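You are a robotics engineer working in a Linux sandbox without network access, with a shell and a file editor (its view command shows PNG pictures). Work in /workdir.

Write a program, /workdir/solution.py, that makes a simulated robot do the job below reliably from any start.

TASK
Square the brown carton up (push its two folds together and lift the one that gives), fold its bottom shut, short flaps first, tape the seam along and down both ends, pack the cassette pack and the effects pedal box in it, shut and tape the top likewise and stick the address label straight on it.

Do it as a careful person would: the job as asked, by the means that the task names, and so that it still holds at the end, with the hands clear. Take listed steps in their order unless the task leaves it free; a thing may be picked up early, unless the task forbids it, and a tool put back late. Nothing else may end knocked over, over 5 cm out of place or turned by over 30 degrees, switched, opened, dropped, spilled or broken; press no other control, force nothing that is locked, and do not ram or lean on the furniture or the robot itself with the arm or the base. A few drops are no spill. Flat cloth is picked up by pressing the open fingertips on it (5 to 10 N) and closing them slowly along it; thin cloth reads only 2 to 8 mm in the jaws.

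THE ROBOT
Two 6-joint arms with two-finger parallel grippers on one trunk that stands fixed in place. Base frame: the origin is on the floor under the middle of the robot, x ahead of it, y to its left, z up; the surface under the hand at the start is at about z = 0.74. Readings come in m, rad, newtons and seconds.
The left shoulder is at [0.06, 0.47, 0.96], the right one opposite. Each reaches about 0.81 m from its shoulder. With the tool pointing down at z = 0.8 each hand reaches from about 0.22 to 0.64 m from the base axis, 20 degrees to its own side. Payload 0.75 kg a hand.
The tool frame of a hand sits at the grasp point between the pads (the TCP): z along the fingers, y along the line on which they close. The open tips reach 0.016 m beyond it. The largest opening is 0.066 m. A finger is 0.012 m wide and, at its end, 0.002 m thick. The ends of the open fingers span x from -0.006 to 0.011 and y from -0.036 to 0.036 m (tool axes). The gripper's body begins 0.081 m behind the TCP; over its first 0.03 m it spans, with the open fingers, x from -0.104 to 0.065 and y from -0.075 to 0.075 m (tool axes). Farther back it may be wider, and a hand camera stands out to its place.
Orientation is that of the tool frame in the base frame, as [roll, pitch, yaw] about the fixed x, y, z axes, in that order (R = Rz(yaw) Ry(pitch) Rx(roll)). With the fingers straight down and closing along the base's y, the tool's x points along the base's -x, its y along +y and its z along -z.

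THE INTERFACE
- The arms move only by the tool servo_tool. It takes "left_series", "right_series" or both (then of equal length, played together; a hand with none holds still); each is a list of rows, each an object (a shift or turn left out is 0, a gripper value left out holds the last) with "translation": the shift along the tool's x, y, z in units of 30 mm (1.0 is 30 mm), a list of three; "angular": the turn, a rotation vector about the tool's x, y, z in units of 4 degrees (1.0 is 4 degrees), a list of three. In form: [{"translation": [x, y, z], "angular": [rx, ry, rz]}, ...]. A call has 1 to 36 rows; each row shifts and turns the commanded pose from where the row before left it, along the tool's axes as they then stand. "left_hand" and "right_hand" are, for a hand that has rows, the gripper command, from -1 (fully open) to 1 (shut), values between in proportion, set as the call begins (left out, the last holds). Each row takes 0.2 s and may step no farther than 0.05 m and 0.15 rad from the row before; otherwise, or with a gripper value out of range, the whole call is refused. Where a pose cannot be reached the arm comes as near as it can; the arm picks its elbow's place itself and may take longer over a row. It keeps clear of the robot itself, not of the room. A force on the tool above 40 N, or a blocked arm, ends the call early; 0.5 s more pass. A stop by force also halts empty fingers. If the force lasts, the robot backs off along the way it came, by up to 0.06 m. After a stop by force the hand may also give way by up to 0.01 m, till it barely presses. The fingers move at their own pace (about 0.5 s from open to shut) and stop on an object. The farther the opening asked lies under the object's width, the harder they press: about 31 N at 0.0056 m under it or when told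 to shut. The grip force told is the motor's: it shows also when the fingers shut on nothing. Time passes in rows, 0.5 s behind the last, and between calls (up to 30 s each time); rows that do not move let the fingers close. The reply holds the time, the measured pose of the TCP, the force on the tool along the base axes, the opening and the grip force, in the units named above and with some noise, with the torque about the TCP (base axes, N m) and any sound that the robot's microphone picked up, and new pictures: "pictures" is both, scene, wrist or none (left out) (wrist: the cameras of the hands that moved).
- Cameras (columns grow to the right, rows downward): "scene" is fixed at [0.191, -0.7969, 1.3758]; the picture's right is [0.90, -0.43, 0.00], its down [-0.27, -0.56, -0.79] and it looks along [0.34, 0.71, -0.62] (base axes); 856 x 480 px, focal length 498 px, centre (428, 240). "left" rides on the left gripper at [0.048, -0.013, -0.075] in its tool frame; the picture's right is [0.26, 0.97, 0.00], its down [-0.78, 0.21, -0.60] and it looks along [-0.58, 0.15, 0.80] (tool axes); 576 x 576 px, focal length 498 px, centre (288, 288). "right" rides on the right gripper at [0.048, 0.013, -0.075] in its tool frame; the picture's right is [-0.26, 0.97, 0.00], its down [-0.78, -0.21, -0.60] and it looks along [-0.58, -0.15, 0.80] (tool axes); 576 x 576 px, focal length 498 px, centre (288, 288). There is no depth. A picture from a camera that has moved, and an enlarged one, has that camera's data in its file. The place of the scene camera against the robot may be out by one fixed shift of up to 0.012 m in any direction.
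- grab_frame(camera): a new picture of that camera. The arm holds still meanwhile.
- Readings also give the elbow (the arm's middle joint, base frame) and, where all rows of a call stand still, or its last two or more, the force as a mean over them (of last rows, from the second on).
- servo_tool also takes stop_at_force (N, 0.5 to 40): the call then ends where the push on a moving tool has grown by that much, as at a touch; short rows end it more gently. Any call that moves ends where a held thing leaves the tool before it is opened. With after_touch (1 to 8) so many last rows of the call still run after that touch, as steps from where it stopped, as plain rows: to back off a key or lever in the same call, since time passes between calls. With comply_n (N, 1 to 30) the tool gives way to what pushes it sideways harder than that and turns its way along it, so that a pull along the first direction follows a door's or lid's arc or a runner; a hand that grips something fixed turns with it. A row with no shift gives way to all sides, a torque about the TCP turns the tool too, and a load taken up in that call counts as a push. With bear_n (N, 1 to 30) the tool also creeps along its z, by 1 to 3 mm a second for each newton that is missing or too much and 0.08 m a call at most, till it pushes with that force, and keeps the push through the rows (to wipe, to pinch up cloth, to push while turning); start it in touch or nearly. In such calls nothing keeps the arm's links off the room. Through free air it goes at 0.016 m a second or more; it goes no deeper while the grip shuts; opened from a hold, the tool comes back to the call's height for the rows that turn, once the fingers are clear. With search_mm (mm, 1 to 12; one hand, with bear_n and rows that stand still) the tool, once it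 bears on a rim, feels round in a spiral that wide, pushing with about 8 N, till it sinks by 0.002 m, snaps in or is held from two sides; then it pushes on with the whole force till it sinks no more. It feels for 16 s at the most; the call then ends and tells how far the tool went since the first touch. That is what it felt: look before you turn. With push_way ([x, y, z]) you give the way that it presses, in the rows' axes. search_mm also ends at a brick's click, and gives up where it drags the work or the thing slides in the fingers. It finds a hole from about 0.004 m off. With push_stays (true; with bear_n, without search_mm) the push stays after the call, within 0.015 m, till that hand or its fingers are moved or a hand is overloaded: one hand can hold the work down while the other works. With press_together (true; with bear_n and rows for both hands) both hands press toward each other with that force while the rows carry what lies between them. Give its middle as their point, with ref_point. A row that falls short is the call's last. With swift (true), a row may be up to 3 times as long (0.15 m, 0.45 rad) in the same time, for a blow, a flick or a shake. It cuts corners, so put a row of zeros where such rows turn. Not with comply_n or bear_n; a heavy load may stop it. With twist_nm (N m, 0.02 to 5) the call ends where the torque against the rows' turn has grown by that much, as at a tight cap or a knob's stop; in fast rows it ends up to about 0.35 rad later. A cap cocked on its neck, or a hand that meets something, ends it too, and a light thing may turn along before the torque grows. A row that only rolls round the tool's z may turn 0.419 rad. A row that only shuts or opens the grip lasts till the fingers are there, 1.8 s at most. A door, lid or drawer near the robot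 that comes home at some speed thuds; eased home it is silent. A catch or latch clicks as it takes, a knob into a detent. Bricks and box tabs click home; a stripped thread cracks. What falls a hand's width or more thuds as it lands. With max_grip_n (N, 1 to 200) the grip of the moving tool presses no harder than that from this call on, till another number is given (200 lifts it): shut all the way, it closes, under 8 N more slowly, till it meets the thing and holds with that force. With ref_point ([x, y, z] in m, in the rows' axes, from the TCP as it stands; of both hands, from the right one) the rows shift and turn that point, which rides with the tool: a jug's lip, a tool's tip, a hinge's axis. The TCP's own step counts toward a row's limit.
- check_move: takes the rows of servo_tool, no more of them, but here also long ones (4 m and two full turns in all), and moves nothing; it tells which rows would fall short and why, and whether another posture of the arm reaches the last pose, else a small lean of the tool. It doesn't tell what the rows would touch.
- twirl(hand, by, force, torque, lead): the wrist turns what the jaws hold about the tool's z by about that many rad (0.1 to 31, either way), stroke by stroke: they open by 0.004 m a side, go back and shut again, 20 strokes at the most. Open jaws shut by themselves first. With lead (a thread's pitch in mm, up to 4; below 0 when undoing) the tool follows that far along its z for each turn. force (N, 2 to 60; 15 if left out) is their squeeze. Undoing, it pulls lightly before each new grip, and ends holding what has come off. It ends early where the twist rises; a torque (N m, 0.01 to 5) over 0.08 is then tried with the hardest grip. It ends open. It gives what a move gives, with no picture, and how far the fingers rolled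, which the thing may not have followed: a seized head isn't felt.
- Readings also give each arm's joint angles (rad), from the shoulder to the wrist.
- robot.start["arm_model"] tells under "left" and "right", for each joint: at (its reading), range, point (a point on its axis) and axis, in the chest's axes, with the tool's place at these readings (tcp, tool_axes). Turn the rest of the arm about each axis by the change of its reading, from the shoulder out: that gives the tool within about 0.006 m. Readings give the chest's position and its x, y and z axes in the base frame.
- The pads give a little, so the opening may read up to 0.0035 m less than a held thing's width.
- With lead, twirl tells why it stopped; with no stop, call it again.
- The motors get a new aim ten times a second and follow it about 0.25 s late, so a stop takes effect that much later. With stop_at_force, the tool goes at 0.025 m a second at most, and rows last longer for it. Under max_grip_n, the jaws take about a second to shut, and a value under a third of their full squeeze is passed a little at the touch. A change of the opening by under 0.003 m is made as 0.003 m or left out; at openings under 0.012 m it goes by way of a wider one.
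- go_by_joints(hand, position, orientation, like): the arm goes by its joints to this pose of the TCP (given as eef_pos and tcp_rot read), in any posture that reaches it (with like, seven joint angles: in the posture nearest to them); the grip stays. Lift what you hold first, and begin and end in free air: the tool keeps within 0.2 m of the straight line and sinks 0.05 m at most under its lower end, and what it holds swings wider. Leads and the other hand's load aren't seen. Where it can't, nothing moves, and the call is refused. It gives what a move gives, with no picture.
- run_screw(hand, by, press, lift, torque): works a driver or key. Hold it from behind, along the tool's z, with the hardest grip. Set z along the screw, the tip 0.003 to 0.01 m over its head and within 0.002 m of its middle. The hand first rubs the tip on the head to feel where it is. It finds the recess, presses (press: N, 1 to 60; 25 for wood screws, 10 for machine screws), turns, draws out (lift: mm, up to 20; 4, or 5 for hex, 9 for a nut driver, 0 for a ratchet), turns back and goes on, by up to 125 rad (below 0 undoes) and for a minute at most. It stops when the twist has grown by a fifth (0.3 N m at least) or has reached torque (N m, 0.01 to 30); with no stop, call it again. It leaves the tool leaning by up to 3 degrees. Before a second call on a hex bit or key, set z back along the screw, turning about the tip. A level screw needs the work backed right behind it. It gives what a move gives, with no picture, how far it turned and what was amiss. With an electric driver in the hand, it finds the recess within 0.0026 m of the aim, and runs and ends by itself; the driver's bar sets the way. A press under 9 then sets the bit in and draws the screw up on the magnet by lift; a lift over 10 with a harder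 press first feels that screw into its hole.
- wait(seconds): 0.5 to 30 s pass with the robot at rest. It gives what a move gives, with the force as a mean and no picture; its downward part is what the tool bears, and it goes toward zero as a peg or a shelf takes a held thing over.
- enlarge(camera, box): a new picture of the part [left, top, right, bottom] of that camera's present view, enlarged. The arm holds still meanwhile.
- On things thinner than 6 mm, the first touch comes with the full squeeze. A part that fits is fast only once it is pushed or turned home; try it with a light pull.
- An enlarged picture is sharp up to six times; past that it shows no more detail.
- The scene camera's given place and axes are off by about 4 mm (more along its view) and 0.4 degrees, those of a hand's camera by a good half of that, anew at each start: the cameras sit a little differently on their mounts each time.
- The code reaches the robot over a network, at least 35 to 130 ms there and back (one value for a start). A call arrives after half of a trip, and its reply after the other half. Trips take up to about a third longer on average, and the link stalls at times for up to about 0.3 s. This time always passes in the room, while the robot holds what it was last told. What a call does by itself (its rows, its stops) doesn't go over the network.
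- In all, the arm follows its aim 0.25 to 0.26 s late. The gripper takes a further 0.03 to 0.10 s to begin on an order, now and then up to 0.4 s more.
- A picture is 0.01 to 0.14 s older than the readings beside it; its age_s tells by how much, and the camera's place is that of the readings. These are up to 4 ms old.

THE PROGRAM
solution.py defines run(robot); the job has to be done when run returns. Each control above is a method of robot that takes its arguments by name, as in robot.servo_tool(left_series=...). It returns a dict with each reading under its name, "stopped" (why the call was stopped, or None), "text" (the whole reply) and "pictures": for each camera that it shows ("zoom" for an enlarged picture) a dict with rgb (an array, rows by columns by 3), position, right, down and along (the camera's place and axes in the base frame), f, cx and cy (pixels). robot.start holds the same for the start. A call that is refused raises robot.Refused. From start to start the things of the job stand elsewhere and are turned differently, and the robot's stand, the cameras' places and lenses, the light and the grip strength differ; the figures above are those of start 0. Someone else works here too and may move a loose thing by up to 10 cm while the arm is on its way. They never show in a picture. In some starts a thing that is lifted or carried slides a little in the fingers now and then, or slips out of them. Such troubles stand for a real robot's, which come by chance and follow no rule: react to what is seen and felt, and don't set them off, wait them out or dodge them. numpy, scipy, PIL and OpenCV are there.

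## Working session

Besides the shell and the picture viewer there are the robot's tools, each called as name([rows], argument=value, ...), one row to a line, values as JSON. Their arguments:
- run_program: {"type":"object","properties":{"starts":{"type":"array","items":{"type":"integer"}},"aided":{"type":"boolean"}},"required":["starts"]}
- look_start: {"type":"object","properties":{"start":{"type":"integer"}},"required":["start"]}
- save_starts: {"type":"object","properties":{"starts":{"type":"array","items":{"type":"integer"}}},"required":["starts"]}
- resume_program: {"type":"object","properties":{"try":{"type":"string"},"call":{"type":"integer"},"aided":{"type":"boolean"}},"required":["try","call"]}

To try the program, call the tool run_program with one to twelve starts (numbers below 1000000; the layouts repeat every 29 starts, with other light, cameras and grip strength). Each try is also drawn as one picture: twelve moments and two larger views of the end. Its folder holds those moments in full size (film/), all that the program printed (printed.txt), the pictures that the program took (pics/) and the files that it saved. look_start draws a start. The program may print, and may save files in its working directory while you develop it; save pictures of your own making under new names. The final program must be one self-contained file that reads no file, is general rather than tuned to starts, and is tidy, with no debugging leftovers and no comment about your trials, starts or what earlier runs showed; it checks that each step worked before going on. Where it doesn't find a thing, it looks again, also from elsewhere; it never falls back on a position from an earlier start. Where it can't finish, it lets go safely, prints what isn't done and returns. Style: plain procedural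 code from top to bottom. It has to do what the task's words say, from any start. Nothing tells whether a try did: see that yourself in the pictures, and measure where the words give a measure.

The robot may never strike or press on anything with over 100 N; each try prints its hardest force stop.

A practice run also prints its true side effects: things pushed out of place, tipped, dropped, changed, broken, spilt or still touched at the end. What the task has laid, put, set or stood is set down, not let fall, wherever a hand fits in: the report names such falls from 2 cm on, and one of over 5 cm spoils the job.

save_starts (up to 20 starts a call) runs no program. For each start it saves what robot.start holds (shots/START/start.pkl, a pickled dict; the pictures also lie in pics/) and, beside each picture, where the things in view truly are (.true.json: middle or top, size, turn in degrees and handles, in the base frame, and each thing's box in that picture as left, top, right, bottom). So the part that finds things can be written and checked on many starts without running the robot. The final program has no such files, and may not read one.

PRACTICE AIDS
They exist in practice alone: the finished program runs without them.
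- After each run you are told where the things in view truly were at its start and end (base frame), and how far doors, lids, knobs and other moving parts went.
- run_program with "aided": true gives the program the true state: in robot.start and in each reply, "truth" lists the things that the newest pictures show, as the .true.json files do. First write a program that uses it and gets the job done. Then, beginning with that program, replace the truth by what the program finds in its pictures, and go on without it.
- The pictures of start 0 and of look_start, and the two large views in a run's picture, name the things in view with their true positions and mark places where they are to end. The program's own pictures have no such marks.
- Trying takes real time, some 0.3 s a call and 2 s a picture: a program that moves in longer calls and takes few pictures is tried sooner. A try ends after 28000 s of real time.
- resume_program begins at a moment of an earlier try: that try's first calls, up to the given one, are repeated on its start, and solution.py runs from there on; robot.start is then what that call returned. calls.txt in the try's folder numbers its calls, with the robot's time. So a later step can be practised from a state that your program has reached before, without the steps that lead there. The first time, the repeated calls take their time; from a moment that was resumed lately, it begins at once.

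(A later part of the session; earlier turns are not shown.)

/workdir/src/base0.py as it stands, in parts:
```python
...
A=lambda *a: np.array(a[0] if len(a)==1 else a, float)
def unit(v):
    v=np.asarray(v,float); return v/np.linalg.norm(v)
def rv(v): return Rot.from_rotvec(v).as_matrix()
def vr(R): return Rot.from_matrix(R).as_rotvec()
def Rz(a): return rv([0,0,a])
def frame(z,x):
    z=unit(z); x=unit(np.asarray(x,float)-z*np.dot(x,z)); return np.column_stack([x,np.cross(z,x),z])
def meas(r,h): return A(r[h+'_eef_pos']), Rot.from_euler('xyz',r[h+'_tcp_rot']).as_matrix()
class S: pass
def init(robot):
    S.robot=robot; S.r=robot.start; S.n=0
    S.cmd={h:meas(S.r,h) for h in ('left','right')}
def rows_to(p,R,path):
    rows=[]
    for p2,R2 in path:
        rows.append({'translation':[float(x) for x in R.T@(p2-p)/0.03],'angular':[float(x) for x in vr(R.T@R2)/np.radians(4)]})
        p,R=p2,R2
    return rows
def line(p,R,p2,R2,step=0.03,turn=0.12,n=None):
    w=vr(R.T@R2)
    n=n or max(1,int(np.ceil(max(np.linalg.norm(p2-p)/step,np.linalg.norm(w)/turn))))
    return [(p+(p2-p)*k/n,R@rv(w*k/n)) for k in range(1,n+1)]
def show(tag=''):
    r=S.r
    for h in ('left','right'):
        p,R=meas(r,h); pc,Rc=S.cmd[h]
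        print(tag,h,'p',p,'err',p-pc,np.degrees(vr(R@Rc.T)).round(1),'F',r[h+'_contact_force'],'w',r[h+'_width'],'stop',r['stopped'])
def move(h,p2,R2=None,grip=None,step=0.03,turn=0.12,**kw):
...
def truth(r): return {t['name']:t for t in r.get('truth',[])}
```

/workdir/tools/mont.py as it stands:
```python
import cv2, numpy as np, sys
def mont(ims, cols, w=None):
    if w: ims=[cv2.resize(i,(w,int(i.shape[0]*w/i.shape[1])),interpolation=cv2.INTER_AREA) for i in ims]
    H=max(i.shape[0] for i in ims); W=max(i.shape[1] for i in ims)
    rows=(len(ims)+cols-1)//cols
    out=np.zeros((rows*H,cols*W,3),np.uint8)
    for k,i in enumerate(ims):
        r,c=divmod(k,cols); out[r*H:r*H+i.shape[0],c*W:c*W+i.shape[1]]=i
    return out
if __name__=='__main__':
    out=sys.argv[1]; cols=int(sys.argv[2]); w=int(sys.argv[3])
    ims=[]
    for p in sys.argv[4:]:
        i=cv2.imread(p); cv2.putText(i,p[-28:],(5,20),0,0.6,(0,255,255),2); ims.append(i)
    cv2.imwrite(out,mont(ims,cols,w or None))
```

View /workdir/view/a.png

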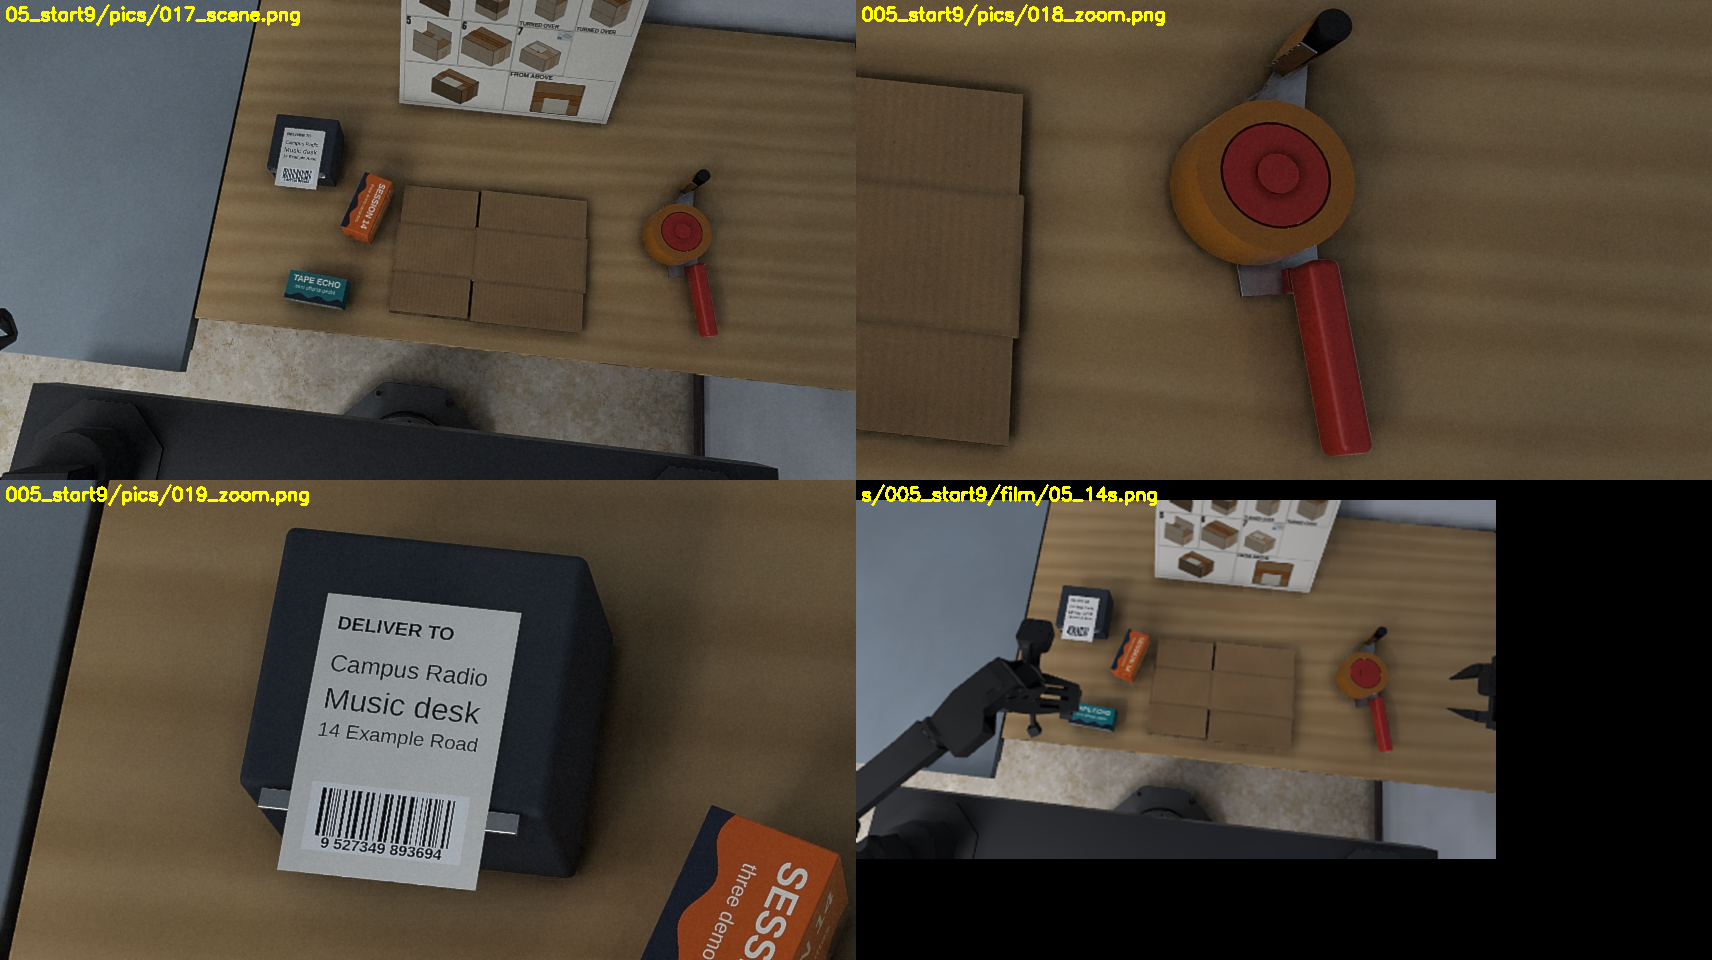

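```bash
cd /workdir; cat > src/kin.py <<'E'
def Ry(a): return rv([0,a,0])
def Rx(a): return rv([a,0,0])
SIDE={'left':-1.0,'right':1.0}
SHOULDER={'left':A(0.06,0.47,0.96),'right':A(0.06,-0.47,0.96)}
UPPER,BEND,FORE,HAND=0.30585,0.1959,0.3,0.1997
LIMITS=A([[-3.05,3.05],[-1.815,1.22],[0.035,3.10],[-3.05,3.05],[-1.83,2.199],[-3.05,3.05]])
def joints(r,h):
    q=A(r[h+'_joint angles'])[[0,1,3,4,5,6]]; s=SIDE[h]
    return q*A(s,1,1,s,1,s)
def fk(h,q):
    B=Rz(q[0]); e=SHOULDER[h]+B@Ry(q[1]+BEND)@A(0,0,UPPER)
    F=B@Ry(q[1]+q[2]); w=e+F[:,2]*FORE
    R=F@Rz(q[3])@Ry(q[4])@Rz(q[5])
    return w+R[:,2]*HAND,R,e,w
def wrap(a): return (a+np.pi)%(2*np.pi)-np.pi
def ik(h,p,R):
    d=p-R[:,2]*HAND-SHOULDER[h]; D=np.linalg.norm(d)
    if D>=UPPER+FORE-1e-4 or D<0.03: return []
    q0=np.arctan2(d[1],d[0]); el=np.arctan2(np.hypot(d[0],d[1]),d[2])
    a=np.arccos((UPPER**2+D*D-FORE**2)/(2*UPPER*D)); b=np.arccos((FORE**2+D*D-UPPER**2)/(2*FORE*D))
    q1=el-a-BEND; q2=el+b-q1
    M=(Rz(q0)@Ry(q1+q2)).T@R
    q4=np.arccos(np.clip(M[2,2],-1,1)); q3=np.arctan2(M[1,2],M[0,2]); q5=np.arctan2(M[2,1],-M[2,0])
    return [A(q0,q1,q2,q3,q4,q5),A(q0,q1,q2,wrap(q3+np.pi),-q4,wrap(q5+np.pi))]
def margin(q): return min((q-LIMITS[:,0]).min(),(LIMITS[:,1]-q).min())
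def reach(h,p,R): return UPPER+FORE-np.linalg.norm(p-R[:,2]*HAND-SHOULDER[h])
def project(cam,P):
    d=A(P)-cam['position']; z=d@A(cam['along'])
    return np.stack([cam['cx']+cam['f']*(d@A(cam['right']))/z,cam['cy']+cam['f']*(d@A(cam['down']))/z],-1)
def ray(cam,px):
    px=A(px); return A(cam['along'])+((px[...,0:1]-cam['cx'])*A(cam['right'])+(px[...,1:2]-cam['cy'])*A(cam['down']))/cam['f']
def on_plane(cam,px,z):
    d=ray(cam,px); return A(cam['position'])+d*((z-cam['position'][2])/d[...,2:3])
def zoom(P,half=0.15,camera='scene',cam=None):
    cam=cam or S.robot.start['pictures'].get('scene') or S.cam
    c=project(cam,P); s=half*cam['f']/((A(P)-cam['position'])@A(cam['along']))
    H,W=(480,856) if camera=='scene' else (576,576)
    box=[int(max(0,c[0]-s*W/H)),int(max(0,c[1]-s)),int(min(W,c[0]+s*W/H)),int(min(H,c[1]+s))]
    return S.robot.enlarge(camera=camera,box=box)
E
python3 - <<'E'
exec(open('src/base0.py').read()); exec(open('src/kin.py').read())
for s in (0,3,9):
    d=pickle.load(open(f'shots/{s}/start.pkl','rb'))
    for h in ('left','right'):
        q=joints(d,h); p,R,e,w=fk(h,q); pm,Rm=meas(d,h)
        print(p-pm,vr(R@Rm.T),ik(h,pm,Rm)[0]-q)
E
cat > exp/e2.py <<'E'
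def run(robot):
    init(robot)
    T=truth(robot.start); g=T['red tape gun']; c=A(g['centre']); a=np.radians(g['yaw']); u=A(np.cos(a),np.sin(a),0); v=A(-u[1],u[0],0)
    down=frame([0,0,-1],[-1,0,0])
    r=move('left',A(0.25,0.5,1.1),down)
    P=A(0.45,-0.12,1.0)
    R=frame([0,1,0],[0,0,-1])
    print(robot.check_move(right_series=rows_to(*S.cmd['right'],[(P,R)]))['text'])
    r=robot.go_by_joints(hand='right',position=list(P),orientation=list(Rot.from_matrix(R).as_euler('xyz'))); S.r=r; S.cmd['right']=(P,R); print(r['text']); show()
    zoom(P-A(0,0.1,0),0.12)
    move('right',P,R@Rz(np.pi/2)); show(); zoom(P-A(0,0.1,0),0.12)
    move('right',P,R@Rz(np.pi/2),grip=1); move('right',P,R@Rz(np.pi/2),grip=1); move('right',P,R); show(); zoom(P-A(0,0.1,0),0.12)
    move('right',A(0.45,-0.3,1.0),down,grip=-1); show()
    n=c+u*0.14
    for pos,look in ((n+A(-0.03,0,0.17),n),(n+A(0,0.14,0.13),n),(n+A(0.05,-0.15,0.13),n)):
        # camera at pos looking at look
        best=None
        for roll in np.radians(np.arange(0,360,15)):
            al=unit(look-pos); x=unit(np.cross(al,[0.3,1,0.1])); x=rv(al*roll)@x
            C=np.column_stack([x,np.cross(al,x),al])
            Ct=np.column_stack([[-0.26,0.97,0],[-0.78,-0.21,-0.6],[-0.58,-0.15,0.8]]); U,_,V=np.linalg.svd(Ct); Ct=U@V
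            R=C@Ct.T; p=pos-R@A(0.048,0.013,-0.075)
            s=ik('right',p,R)
            if s and p[2]>0.83:
                sc=min(margin(s[0]),reach('right',p,R)*10)-0.1*abs(s[0][5])-0.1*abs(s[0][3])
                if best is None or sc>best[0]: best=(sc,p,R)
        print(best)
        if best is None: continue
        move('right',A(0.5,-0.47,1.0),down)
        r=move('right',best[1],best[2],pictures='wrist'); show()
        robot.enlarge(camera='right',box=[168,168,408,408])
E
cat src/base0.py src/kin.py exp/e2.py > solution.py
```

```text
[ 0.0001  0.0002 -0.0006] [ 0.001   0.0022 -0.0004] [-0.0008 -0.0012  0.0001  0.0013 -0.0009 -0.001 ]
[-0.0004  0.0002 -0.0001] [0.0005 0.0004 0.0014] [-0.0007  0.0004 -0.0008 -0.0007  0.0004  0.0008]
[-0.0004  0.     -0.0004] [-0.0007  0.0025 -0.0007] [-0.0001 -0.0008 -0.0003 -0.001  -0.0013 -0.0008]
[0.0003 0.0003 0.0004] [ 0.0018 -0.0011  0.0014] [ 0.0002  0.0003  0.001  -0.0006  0.0007  0.0016]
[-0.0002 -0.0003 -0.    ] [ 0.0002  0.0001 -0.0024] [ 0.001  -0.0004  0.0005 -0.     -0.0003 -0.0014]
[-0.0002  0.0003  0.0004] [ 0.0009 -0.0002  0.0014] [-0.0006  0.0003  0.0007 -0.0005 -0.0003  0.0009]
```

run_program(starts=[9], aided=true)

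```text
start 9: the program ran to its end; ended at 45 s after 20 calls; force stops 0; side effects: none; picture: runs/006_start9/film.png
truly, at the start (base frame, m): brown carton middle [0.49, -0.055, 0.742], turned -90.0 degrees; cassette pack middle [0.548, 0.108, 0.775], turned 164.0 degrees; brown carton inside top [0.445, -0.055, 0.818], turned -90.0 degrees; effects pedal box middle [0.387, 0.18, 0.764], turned -94.0 degrees; address label middle [0.62, 0.24, 0.815], turned -90.0 degrees; brown carton back bottom flap middle [0.401, -0.205, 0.751], turned to 0.0 degrees (shut 90.0, open 0.0); brown carton front bottom flap middle [0.401, -0.055, 0.742], turned to 0.0 degrees (shut 90.0, open 0.0); brown carton back wall middle [0.49, -0.205, 0.751], turned to 178.0 degrees (shut 90.0, open 0.0); brown carton left bottom flap middle [0.405, -0.025, 0.748], turned to 0.0 degrees (shut 90.0, open 0.0); brown carton left wall middle [0.49, -0.025, 0.748], turned to 2.0 degrees (shut 90.0, open 0.0); brown carton back top flap middle [0.579, -0.205, 0.751], turned to 0.0 degrees (shut 90.0, open 0.0); brown carton front top flap middle [0.579, -0.055, 0.742], turned to 0.0 degrees (shut 90.0, open 0.0); brown carton left top flap middle [0.575, -0.025, 0.748], turned to 0.0 degrees (shut 90.0, open 0.0); label feeder middle [0.646, 0.24, 0.777], turned -90.0 degrees; red tape gun middle [0.529, -0.486, 0.769], turned 10.0 degrees
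truly, at the end (base frame, m): brown carton middle [0.49, -0.055, 0.742], turned -90.0 degrees; cassette pack middle [0.548, 0.108, 0.775], turned 164.0 degrees; brown carton inside top [0.445, -0.055, 0.818], turned -90.0 degrees; effects pedal box middle [0.387, 0.18, 0.764], turned -94.0 degrees; address label middle [0.62, 0.24, 0.815], turned -90.0 degrees; red tape gun middle [0.529, -0.486, 0.769], turned 10.0 degrees; brown carton right top flap middle [0.575, -0.235, 0.744], turned to -0.0 degrees (shut 90.0, open 0.0); brown carton back top flap middle [0.579, -0.205, 0.751], turned to 0.0 degrees (shut 90.0, open 0.0); brown carton right wall middle [0.49, -0.235, 0.744], turned to 2.0 degrees (shut 90.0, open 0.0); brown carton back wall middle [0.49, -0.205, 0.751], turned to 178.0 degrees (shut 90.0, open 0.0); brown carton right bottom flap middle [0.405, -0.235, 0.744], turned to -0.0 degrees (shut 90.0, open 0.0); brown carton back bottom flap middle [0.401, -0.205, 0.751], turned to 0.0 degrees (shut 90.0, open 0.0)
truly, parts that move: brown carton back bottom flap turns from 90 (shut) to 0 (open) degrees: 0 at the start, 0 to 0 on the way, 0 at the end; brown carton front bottom flap turns from 90 (shut) to 0 (open) degrees: 0 at the start, 0 to 0 on the way, 0 at the end; brown carton back wall turns from 90 (shut) to 0 (open) degrees: 178 at the start, 178 to 178 on the way, 178 at the end; brown carton left bottom flap turns from 90 (shut) to 0 (open) degrees: 0 at the start, 0 to 0 on the way, 0 at the end; brown carton left wall turns from 90 (shut) to 0 (open) degrees: 2 at the start, 2 to 2 on the way, 2 at the end; brown carton back top flap turns from 90 (shut) to 0 (open) degrees: 0 at the start, 0 to 0 on the way, 0 at the end; brown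 carton front top flap turns from 90 (shut) to 0 (open) degrees: 0 at the start, 0 to 0 on the way, 0 at the end; brown carton left top flap turns from 90 (shut) to 0 (open) degrees: 0 at the start, 0 to 0 on the way, 0 at the end

right_contact_force: [0.7, -0.2, 2.1]
right_torque: [0.05, 0.03, 0.13]
right_width: 0.066
right_gripper_force: 0.0
right_joint angles: [0.37, 0.489, 0.0, 1.803, 1.808, 1.297, -2.321]
right_elbow: [0.24, -0.4001, 1.197]
chest position: [-0.0004, -0.0, 0.96]
chest axes: [[1.0, 0.0, 0.0], [0.0, 1.0, 0.0], [0.0, 0.0, 1.0]]
 left p [0.2513 0.5009 1.099 ] err [ 0.0013  0.0009 -0.001 ] [-0.5  0.1  0.3] F [3.9, 0.3, 2.5] w 0.066 stop None
 right p [ 0.4488 -0.1192  0.9975] err [-0.0012  0.0008 -0.0025] [-0.4  0.1  0.5] F [0.7, -0.2, 2.1] w 0.066 stop None
 left p [0.2508 0.5008 1.0988] err [ 0.0008  0.0008 -0.0012] [-0.5  0.2  0.3] F [2.7, 0.3, 0.6] w 0.066 stop None
 right p [ 0.4491 -0.12    0.9947] err [-0.0009  0.     -0.0053] [-0.6  0.2  0.2] F [-2.4, -1.0, 2.7] w 0.066 stop None
 left p [0.2503 0.5009 1.0986] err [ 0.0003  0.0009 -0.0014] [-0.6  0.3  0.3] F [2.5, -0.3, 1.4] w 0.066 stop None
 right p [ 0.4489 -0.1199  0.9943] err [-0.0011  0.0001 -0.0057] [-0.6  0.7  0.3] F [-1.1, -0.3, 1.8] w 0.0 stop None
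 left p [0.2498 0.5008 1.0987] err [-0.0002  0.0008 -0.0013] [-0.6  0.3  0.3] F [2.3, 0.8, 0.8] w 0.066 stop None
 right p [ 0.4465 -0.2996  0.9946] err [-0.0035  0.0004 -0.0054] [-0.1  0.9  0.2] F [-5.9, -2.9, -2.9] w 0.066 stop None
(np.float64(0.3500423716096969), array([ 0.6572, -0.4602,  0.8513]), array([[ 0.588 ,  0.3814,  0.7133],
       [ 0.4208, -0.8974,  0.133 ],
       [ 0.6908,  0.2219, -0.6881]]))
 left p [0.2495 0.5008 1.0988] err [-0.0005  0.0008 -0.0012] [-0.6  0.2  0.3] F [1.7, 0.4, 0.3] w 0.066 stop None
 right p [ 0.6516 -0.4602  0.8435] err [-0.0056  0.     -0.0078] [0.1 0.9 0.2] F [-4.3, -0.2, 2.6] w 0.066 stop None
(np.float64(0.07357809365155452), array([ 0.6699, -0.3848,  0.8349]), array([[ 0.3172,  0.8632,  0.3927],
       [ 0.9352, -0.216 , -0.2807],
       [-0.1575,  0.4563, -0.8758]]))
 left p [0.2492 0.5005 1.0988] err [-0.0008  0.0005 -0.0012] [-0.6  0.2  0.3] F [1.2, 0.7, 0.3] w 0.066 stop None
 right p [ 0.664  -0.3865  0.8262] err [-0.0059 -0.0017 -0.0087] [-0.1  1.  -0. ] F [-8.5, -2.6, 0.3] w 0.066 stop None
(np.float64(-0.33376747223587155), array([ 0.6996, -0.5457,  0.8403]), array([[ 0.9323, -0.0467,  0.3588],
       [-0.2615, -0.7723,  0.5789],
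       [ 0.25  , -0.6335, -0.7322]]))
 left p [0.249  0.5005 1.099 ] err [-0.001   0.0005 -0.001 ] [-0.6  0.1  0.3] F [1.4, -0.5, -0.2] w 0.066 stop None
 right p [ 0.6611 -0.5307  0.8616] err [-0.0385  0.015   0.0213] [  4.7  11.6 -28.7] F [-7.8, 2.0, 0.6] w 0.066 stop None
```

```bash
cd /workdir; head -8 runs/006_start9/printed.txt; ls runs/006_start9/pics/*.png; python3 tools/mont.py view/a.png 2 0 $(ls runs/006_start9/pics/*zoom.png | head -3); python3 tools/mont.py view/b.png 3 0 $(ls runs/006_start9/pics/*.png | tail -6)
```

```text
every row is in reach
<frozen runpy>:88: UserWarning: Gimbal lock detected. Setting third angle to zero since it is not possible to uniquely determine all angles.
time_s: 5.9
left_eef_pos: [0.2513, 0.5009, 1.099]
left_tcp_rot: [-3.133, -0.002, -3.136]
left_contact_force: [3.9, 0.3, 2.5]
left_torque: [0.06, -0.11, 0.07]
left_width: 0.066
runs/006_start9/pics/000_left.png
runs/006_start9/pics/000_right.png
runs/006_start9/pics/000_scene.png
runs/006_start9/pics/005_zoom.png
runs/006_start9/pics/007_zoom.png
runs/006_start9/pics/012_zoom.png
runs/006_start9/pics/016_right.png
runs/006_start9/pics/018_zoom.png
runs/006_start9/pics/021_right.png
runs/006_start9/pics/022_zoom.png
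runs/006_start9/pics/025_right.png
runs/006_start9/pics/026_zoom.png
```

View /workdir/view/a.png

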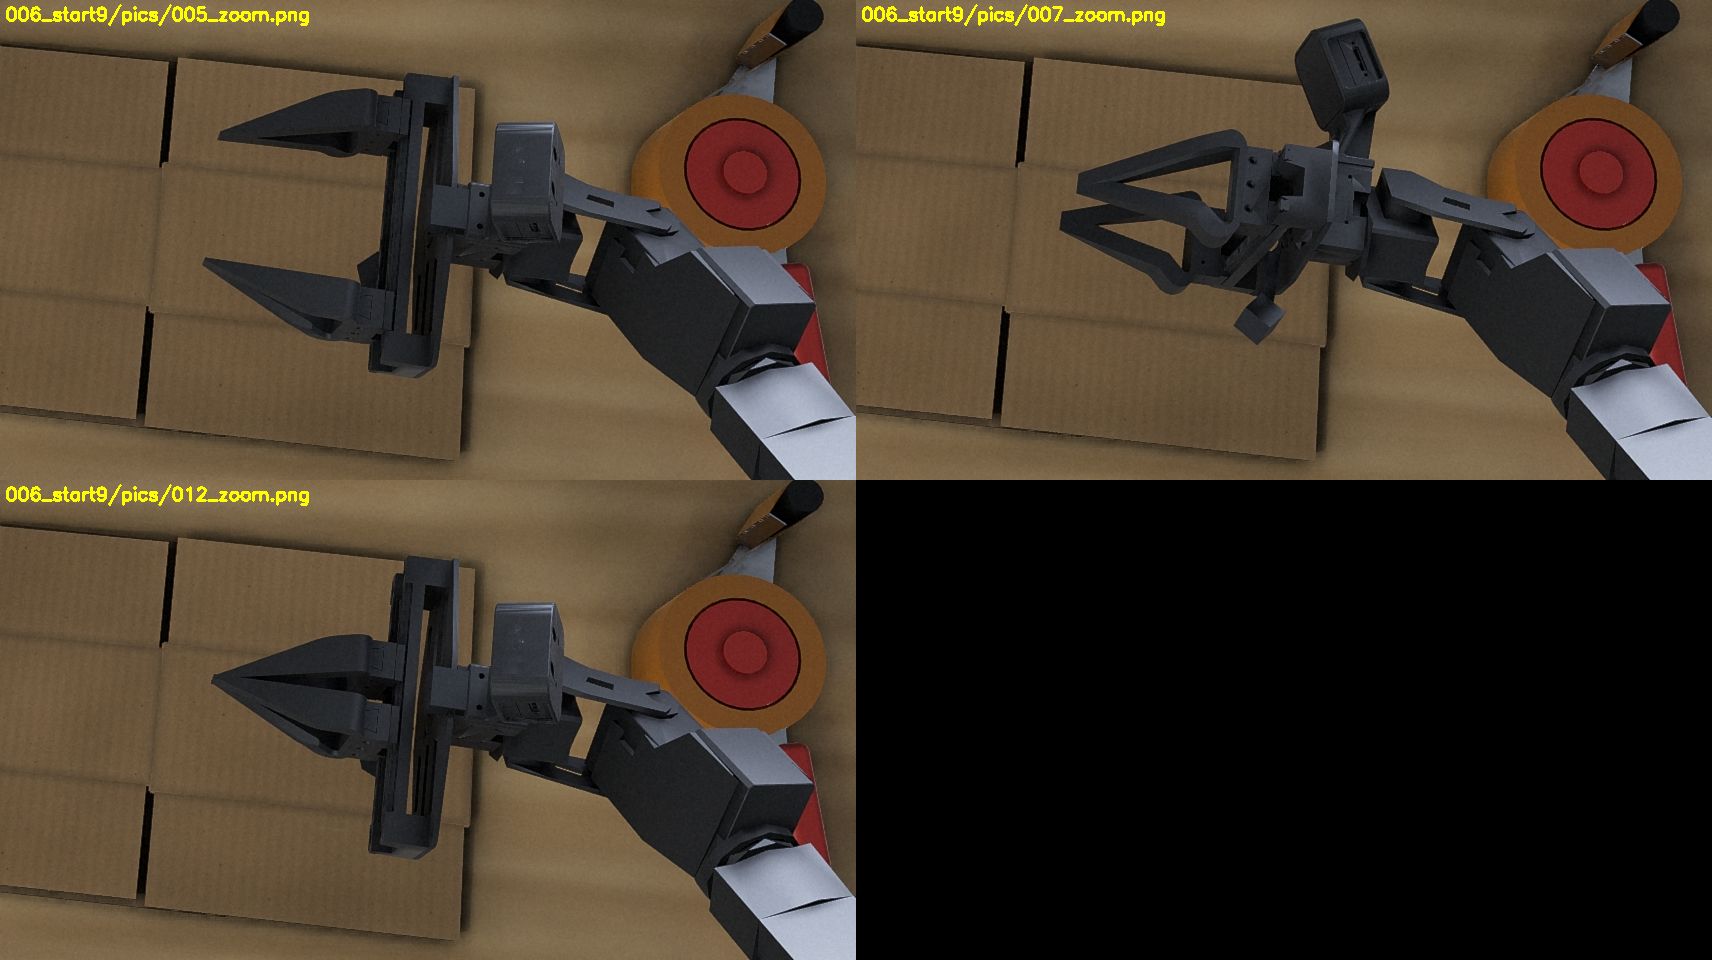

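View /workdir/view/b.png

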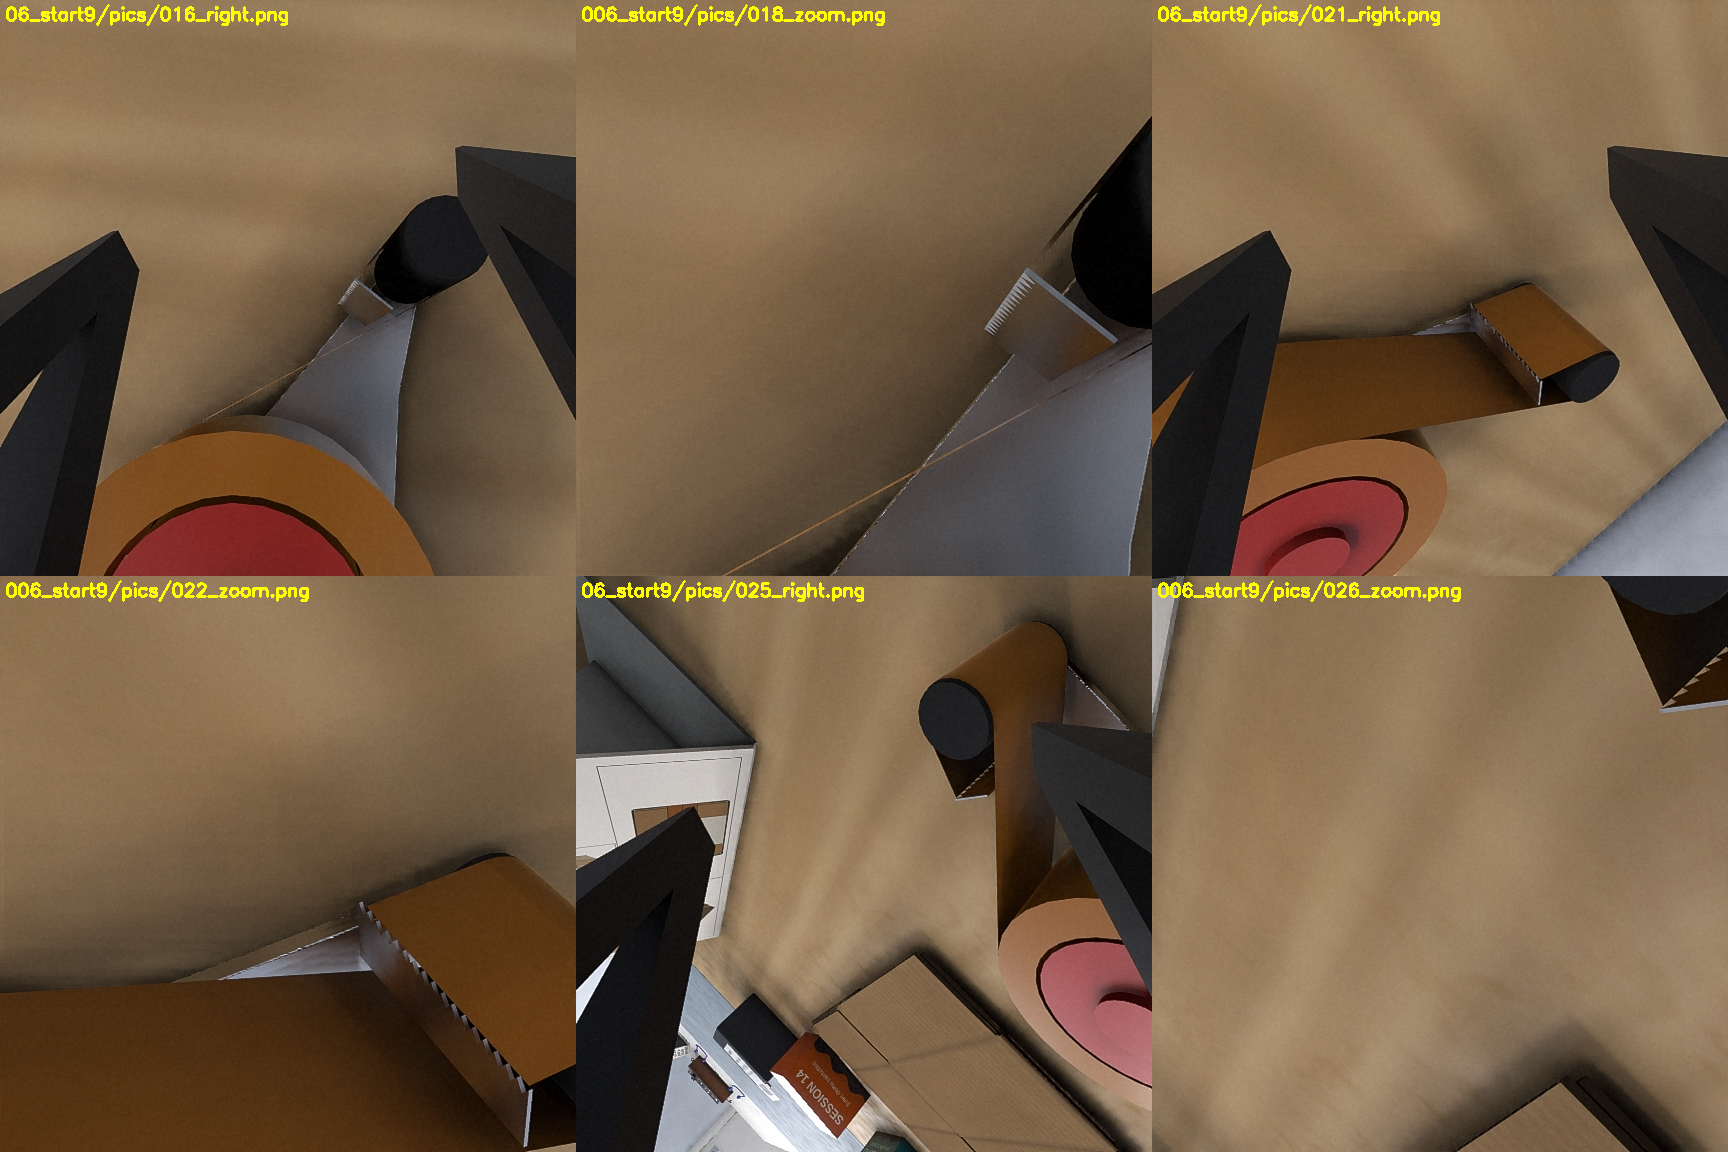

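```bash
cd /workdir; cat > tools/dev.py <<'E'
import sys,os,glob
os.chdir('/workdir')
exec(open('src/base0.py').read()); exec(open('src/kin.py').read())
sys.path.insert(0,'/workdir/tools')
from mont import mont
def load(p):
    c=json.load(open(p.replace('.png','.json')))
    for k in ('position','right','down','along'): c[k]=A(c[k])
    c['rgb']=cv2.imread(p)[:,:,::-1].copy(); return c
def rect(cam,o,u,v,ur,vr_,res=0.0005):
    a=np.arange(ur[0],ur[1],res); b=np.arange(vr_[1],vr_[0],-res)
    P=o+a[None,:,None]*u+b[:,None,None]*v
    px=project(cam,P).astype(np.float32)
    return cv2.remap(cam['rgb'],px[...,0],px[...,1],cv2.INTER_CUBIC)
def grid(im,ur,vr_,res,st=0.01):
    im=im.copy(); ov=im.copy()
    for a in np.arange(np.ceil(ur[0]/st)*st,ur[1],st):
        x=int(round((a-ur[0])/res)); cv2.line(ov,(x,0),(x,im.shape[0]),(0,255,255),1)
        if round(a/st)%2==0: cv2.putText(im,str(int(round(a*1000))),(x-12,12),0,0.4,(255,255,255),1)
    for b in np.arange(np.ceil(vr_[0]/st)*st,vr_[1],st):
        y=int(round((vr_[1]-b)/res)); cv2.line(ov,(0,y),(im.shape[1],y),(0,255,255),1)
        if round(b/st)%2==0: cv2.putText(im,str(int(round(b*1000))),(2,y+4),0,0.4,(255,255,255),1)
    return cv2.addWeighted(im,0.8,ov,0.2,0)
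def save(p,rgb): cv2.imwrite(p,np.ascontiguousarray(rgb[:,:,::-1]))
E
python3 - <<'E'
exec(open('/workdir/tools/dev.py').read())
c=load('runs/005_start9/pics/018_zoom.png'); c['rgb']=np.clip(c['rgb']*1.8,0,255).astype(np.uint8)
a=np.radians(10); u=A(np.cos(a),np.sin(a),0); v=A(-u[1],u[0],0)
ur,vr_=(-0.18,0.18),(-0.09,0.09)
im=grid(rect(c,A(0.529,-0.486,0.792),u,v,ur,vr_,0.0003),ur,vr_,0.0003)
ims=[]
P=A(0.449,-0.12,0.996); R=frame([0,1,0],[0,0,-1])
for f,RR in (('005',R),('007',R@Rz(np.pi/2))):
    c=load(f'runs/006_start9/pics/{f}_zoom.png'); c['rgb']=np.clip(c['rgb']*1.8,0,255).astype(np.uint8)
    ur,vr_=(-0.22,0.04),(-0.12,0.12)
    ims.append(grid(rect(c,P+(A(0,0,0.033) if f=='007' else 0),RR[:,2],A(-1,0,0),ur,vr_,0.0004),ur,vr_,0.0004))
save('view/a.png',mont([im,np.hstack(ims)],1))
E
```

```text
(no output)
```

View /workdir/view/a.png

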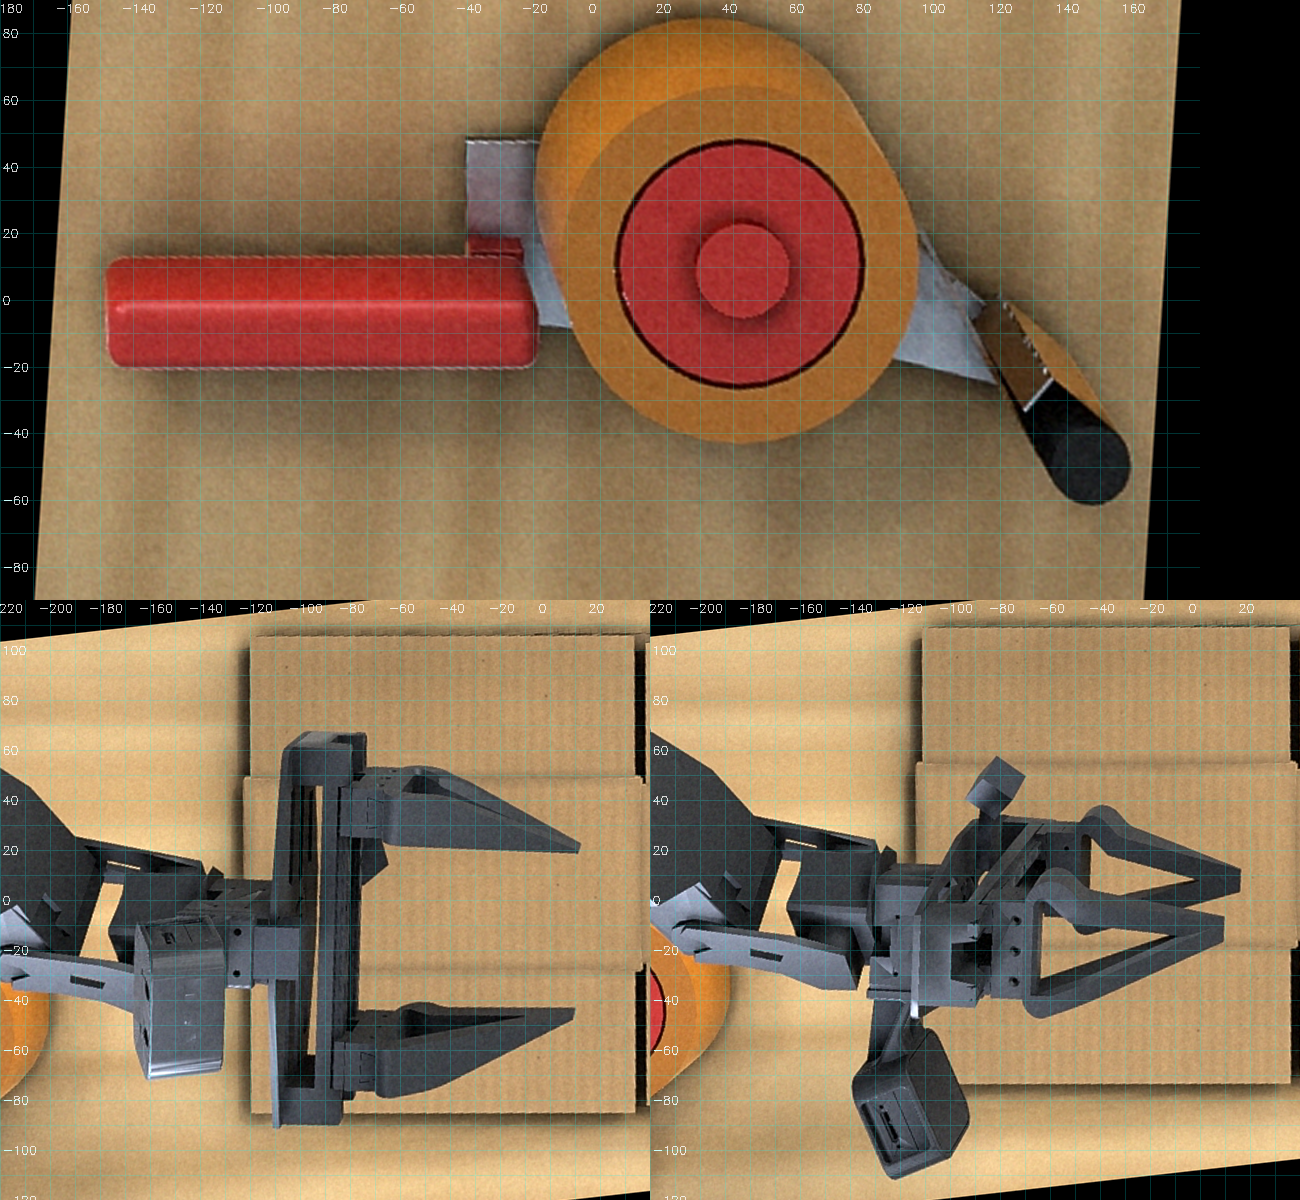

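```bash
cd /workdir; python3 - <<'E'
exec(open('/workdir/tools/dev.py').read())
ims=[]
for s in range(29):
    c=load(f'shots/{s}/pics/000_scene.png')
    ur,vr_=(-0.55,0.8),(0.1,0.95); res=0.0035
    im=rect(c,A(0,0,0.74),A(0,-1,0),A(1,0,0),ur,vr_,res)
    im=np.clip(im*(110/np.median(im[im>0])),0,255).astype(np.uint8)
    f=lambda x,y:(int((-y-ur[0])/res),int((vr_[1]-x)/res))
    for y in (0.47,-0.47): cv2.circle(im,f(0.06,y),int(0.6/res),(0,255,0),1)
    for x in (0.2,0.4,0.6,0.8): cv2.line(im,f(x,0.55),f(x,-0.8),(0,160,160),1)
    cv2.line(im,f(0,0),f(1,0),(0,160,160),1)
    cv2.putText(im,str(s),(5,25),0,0.9,(255,255,0),2); ims.append(im)
save('view/a.png',mont(ims,5))
E
```

```text
(no output)
```

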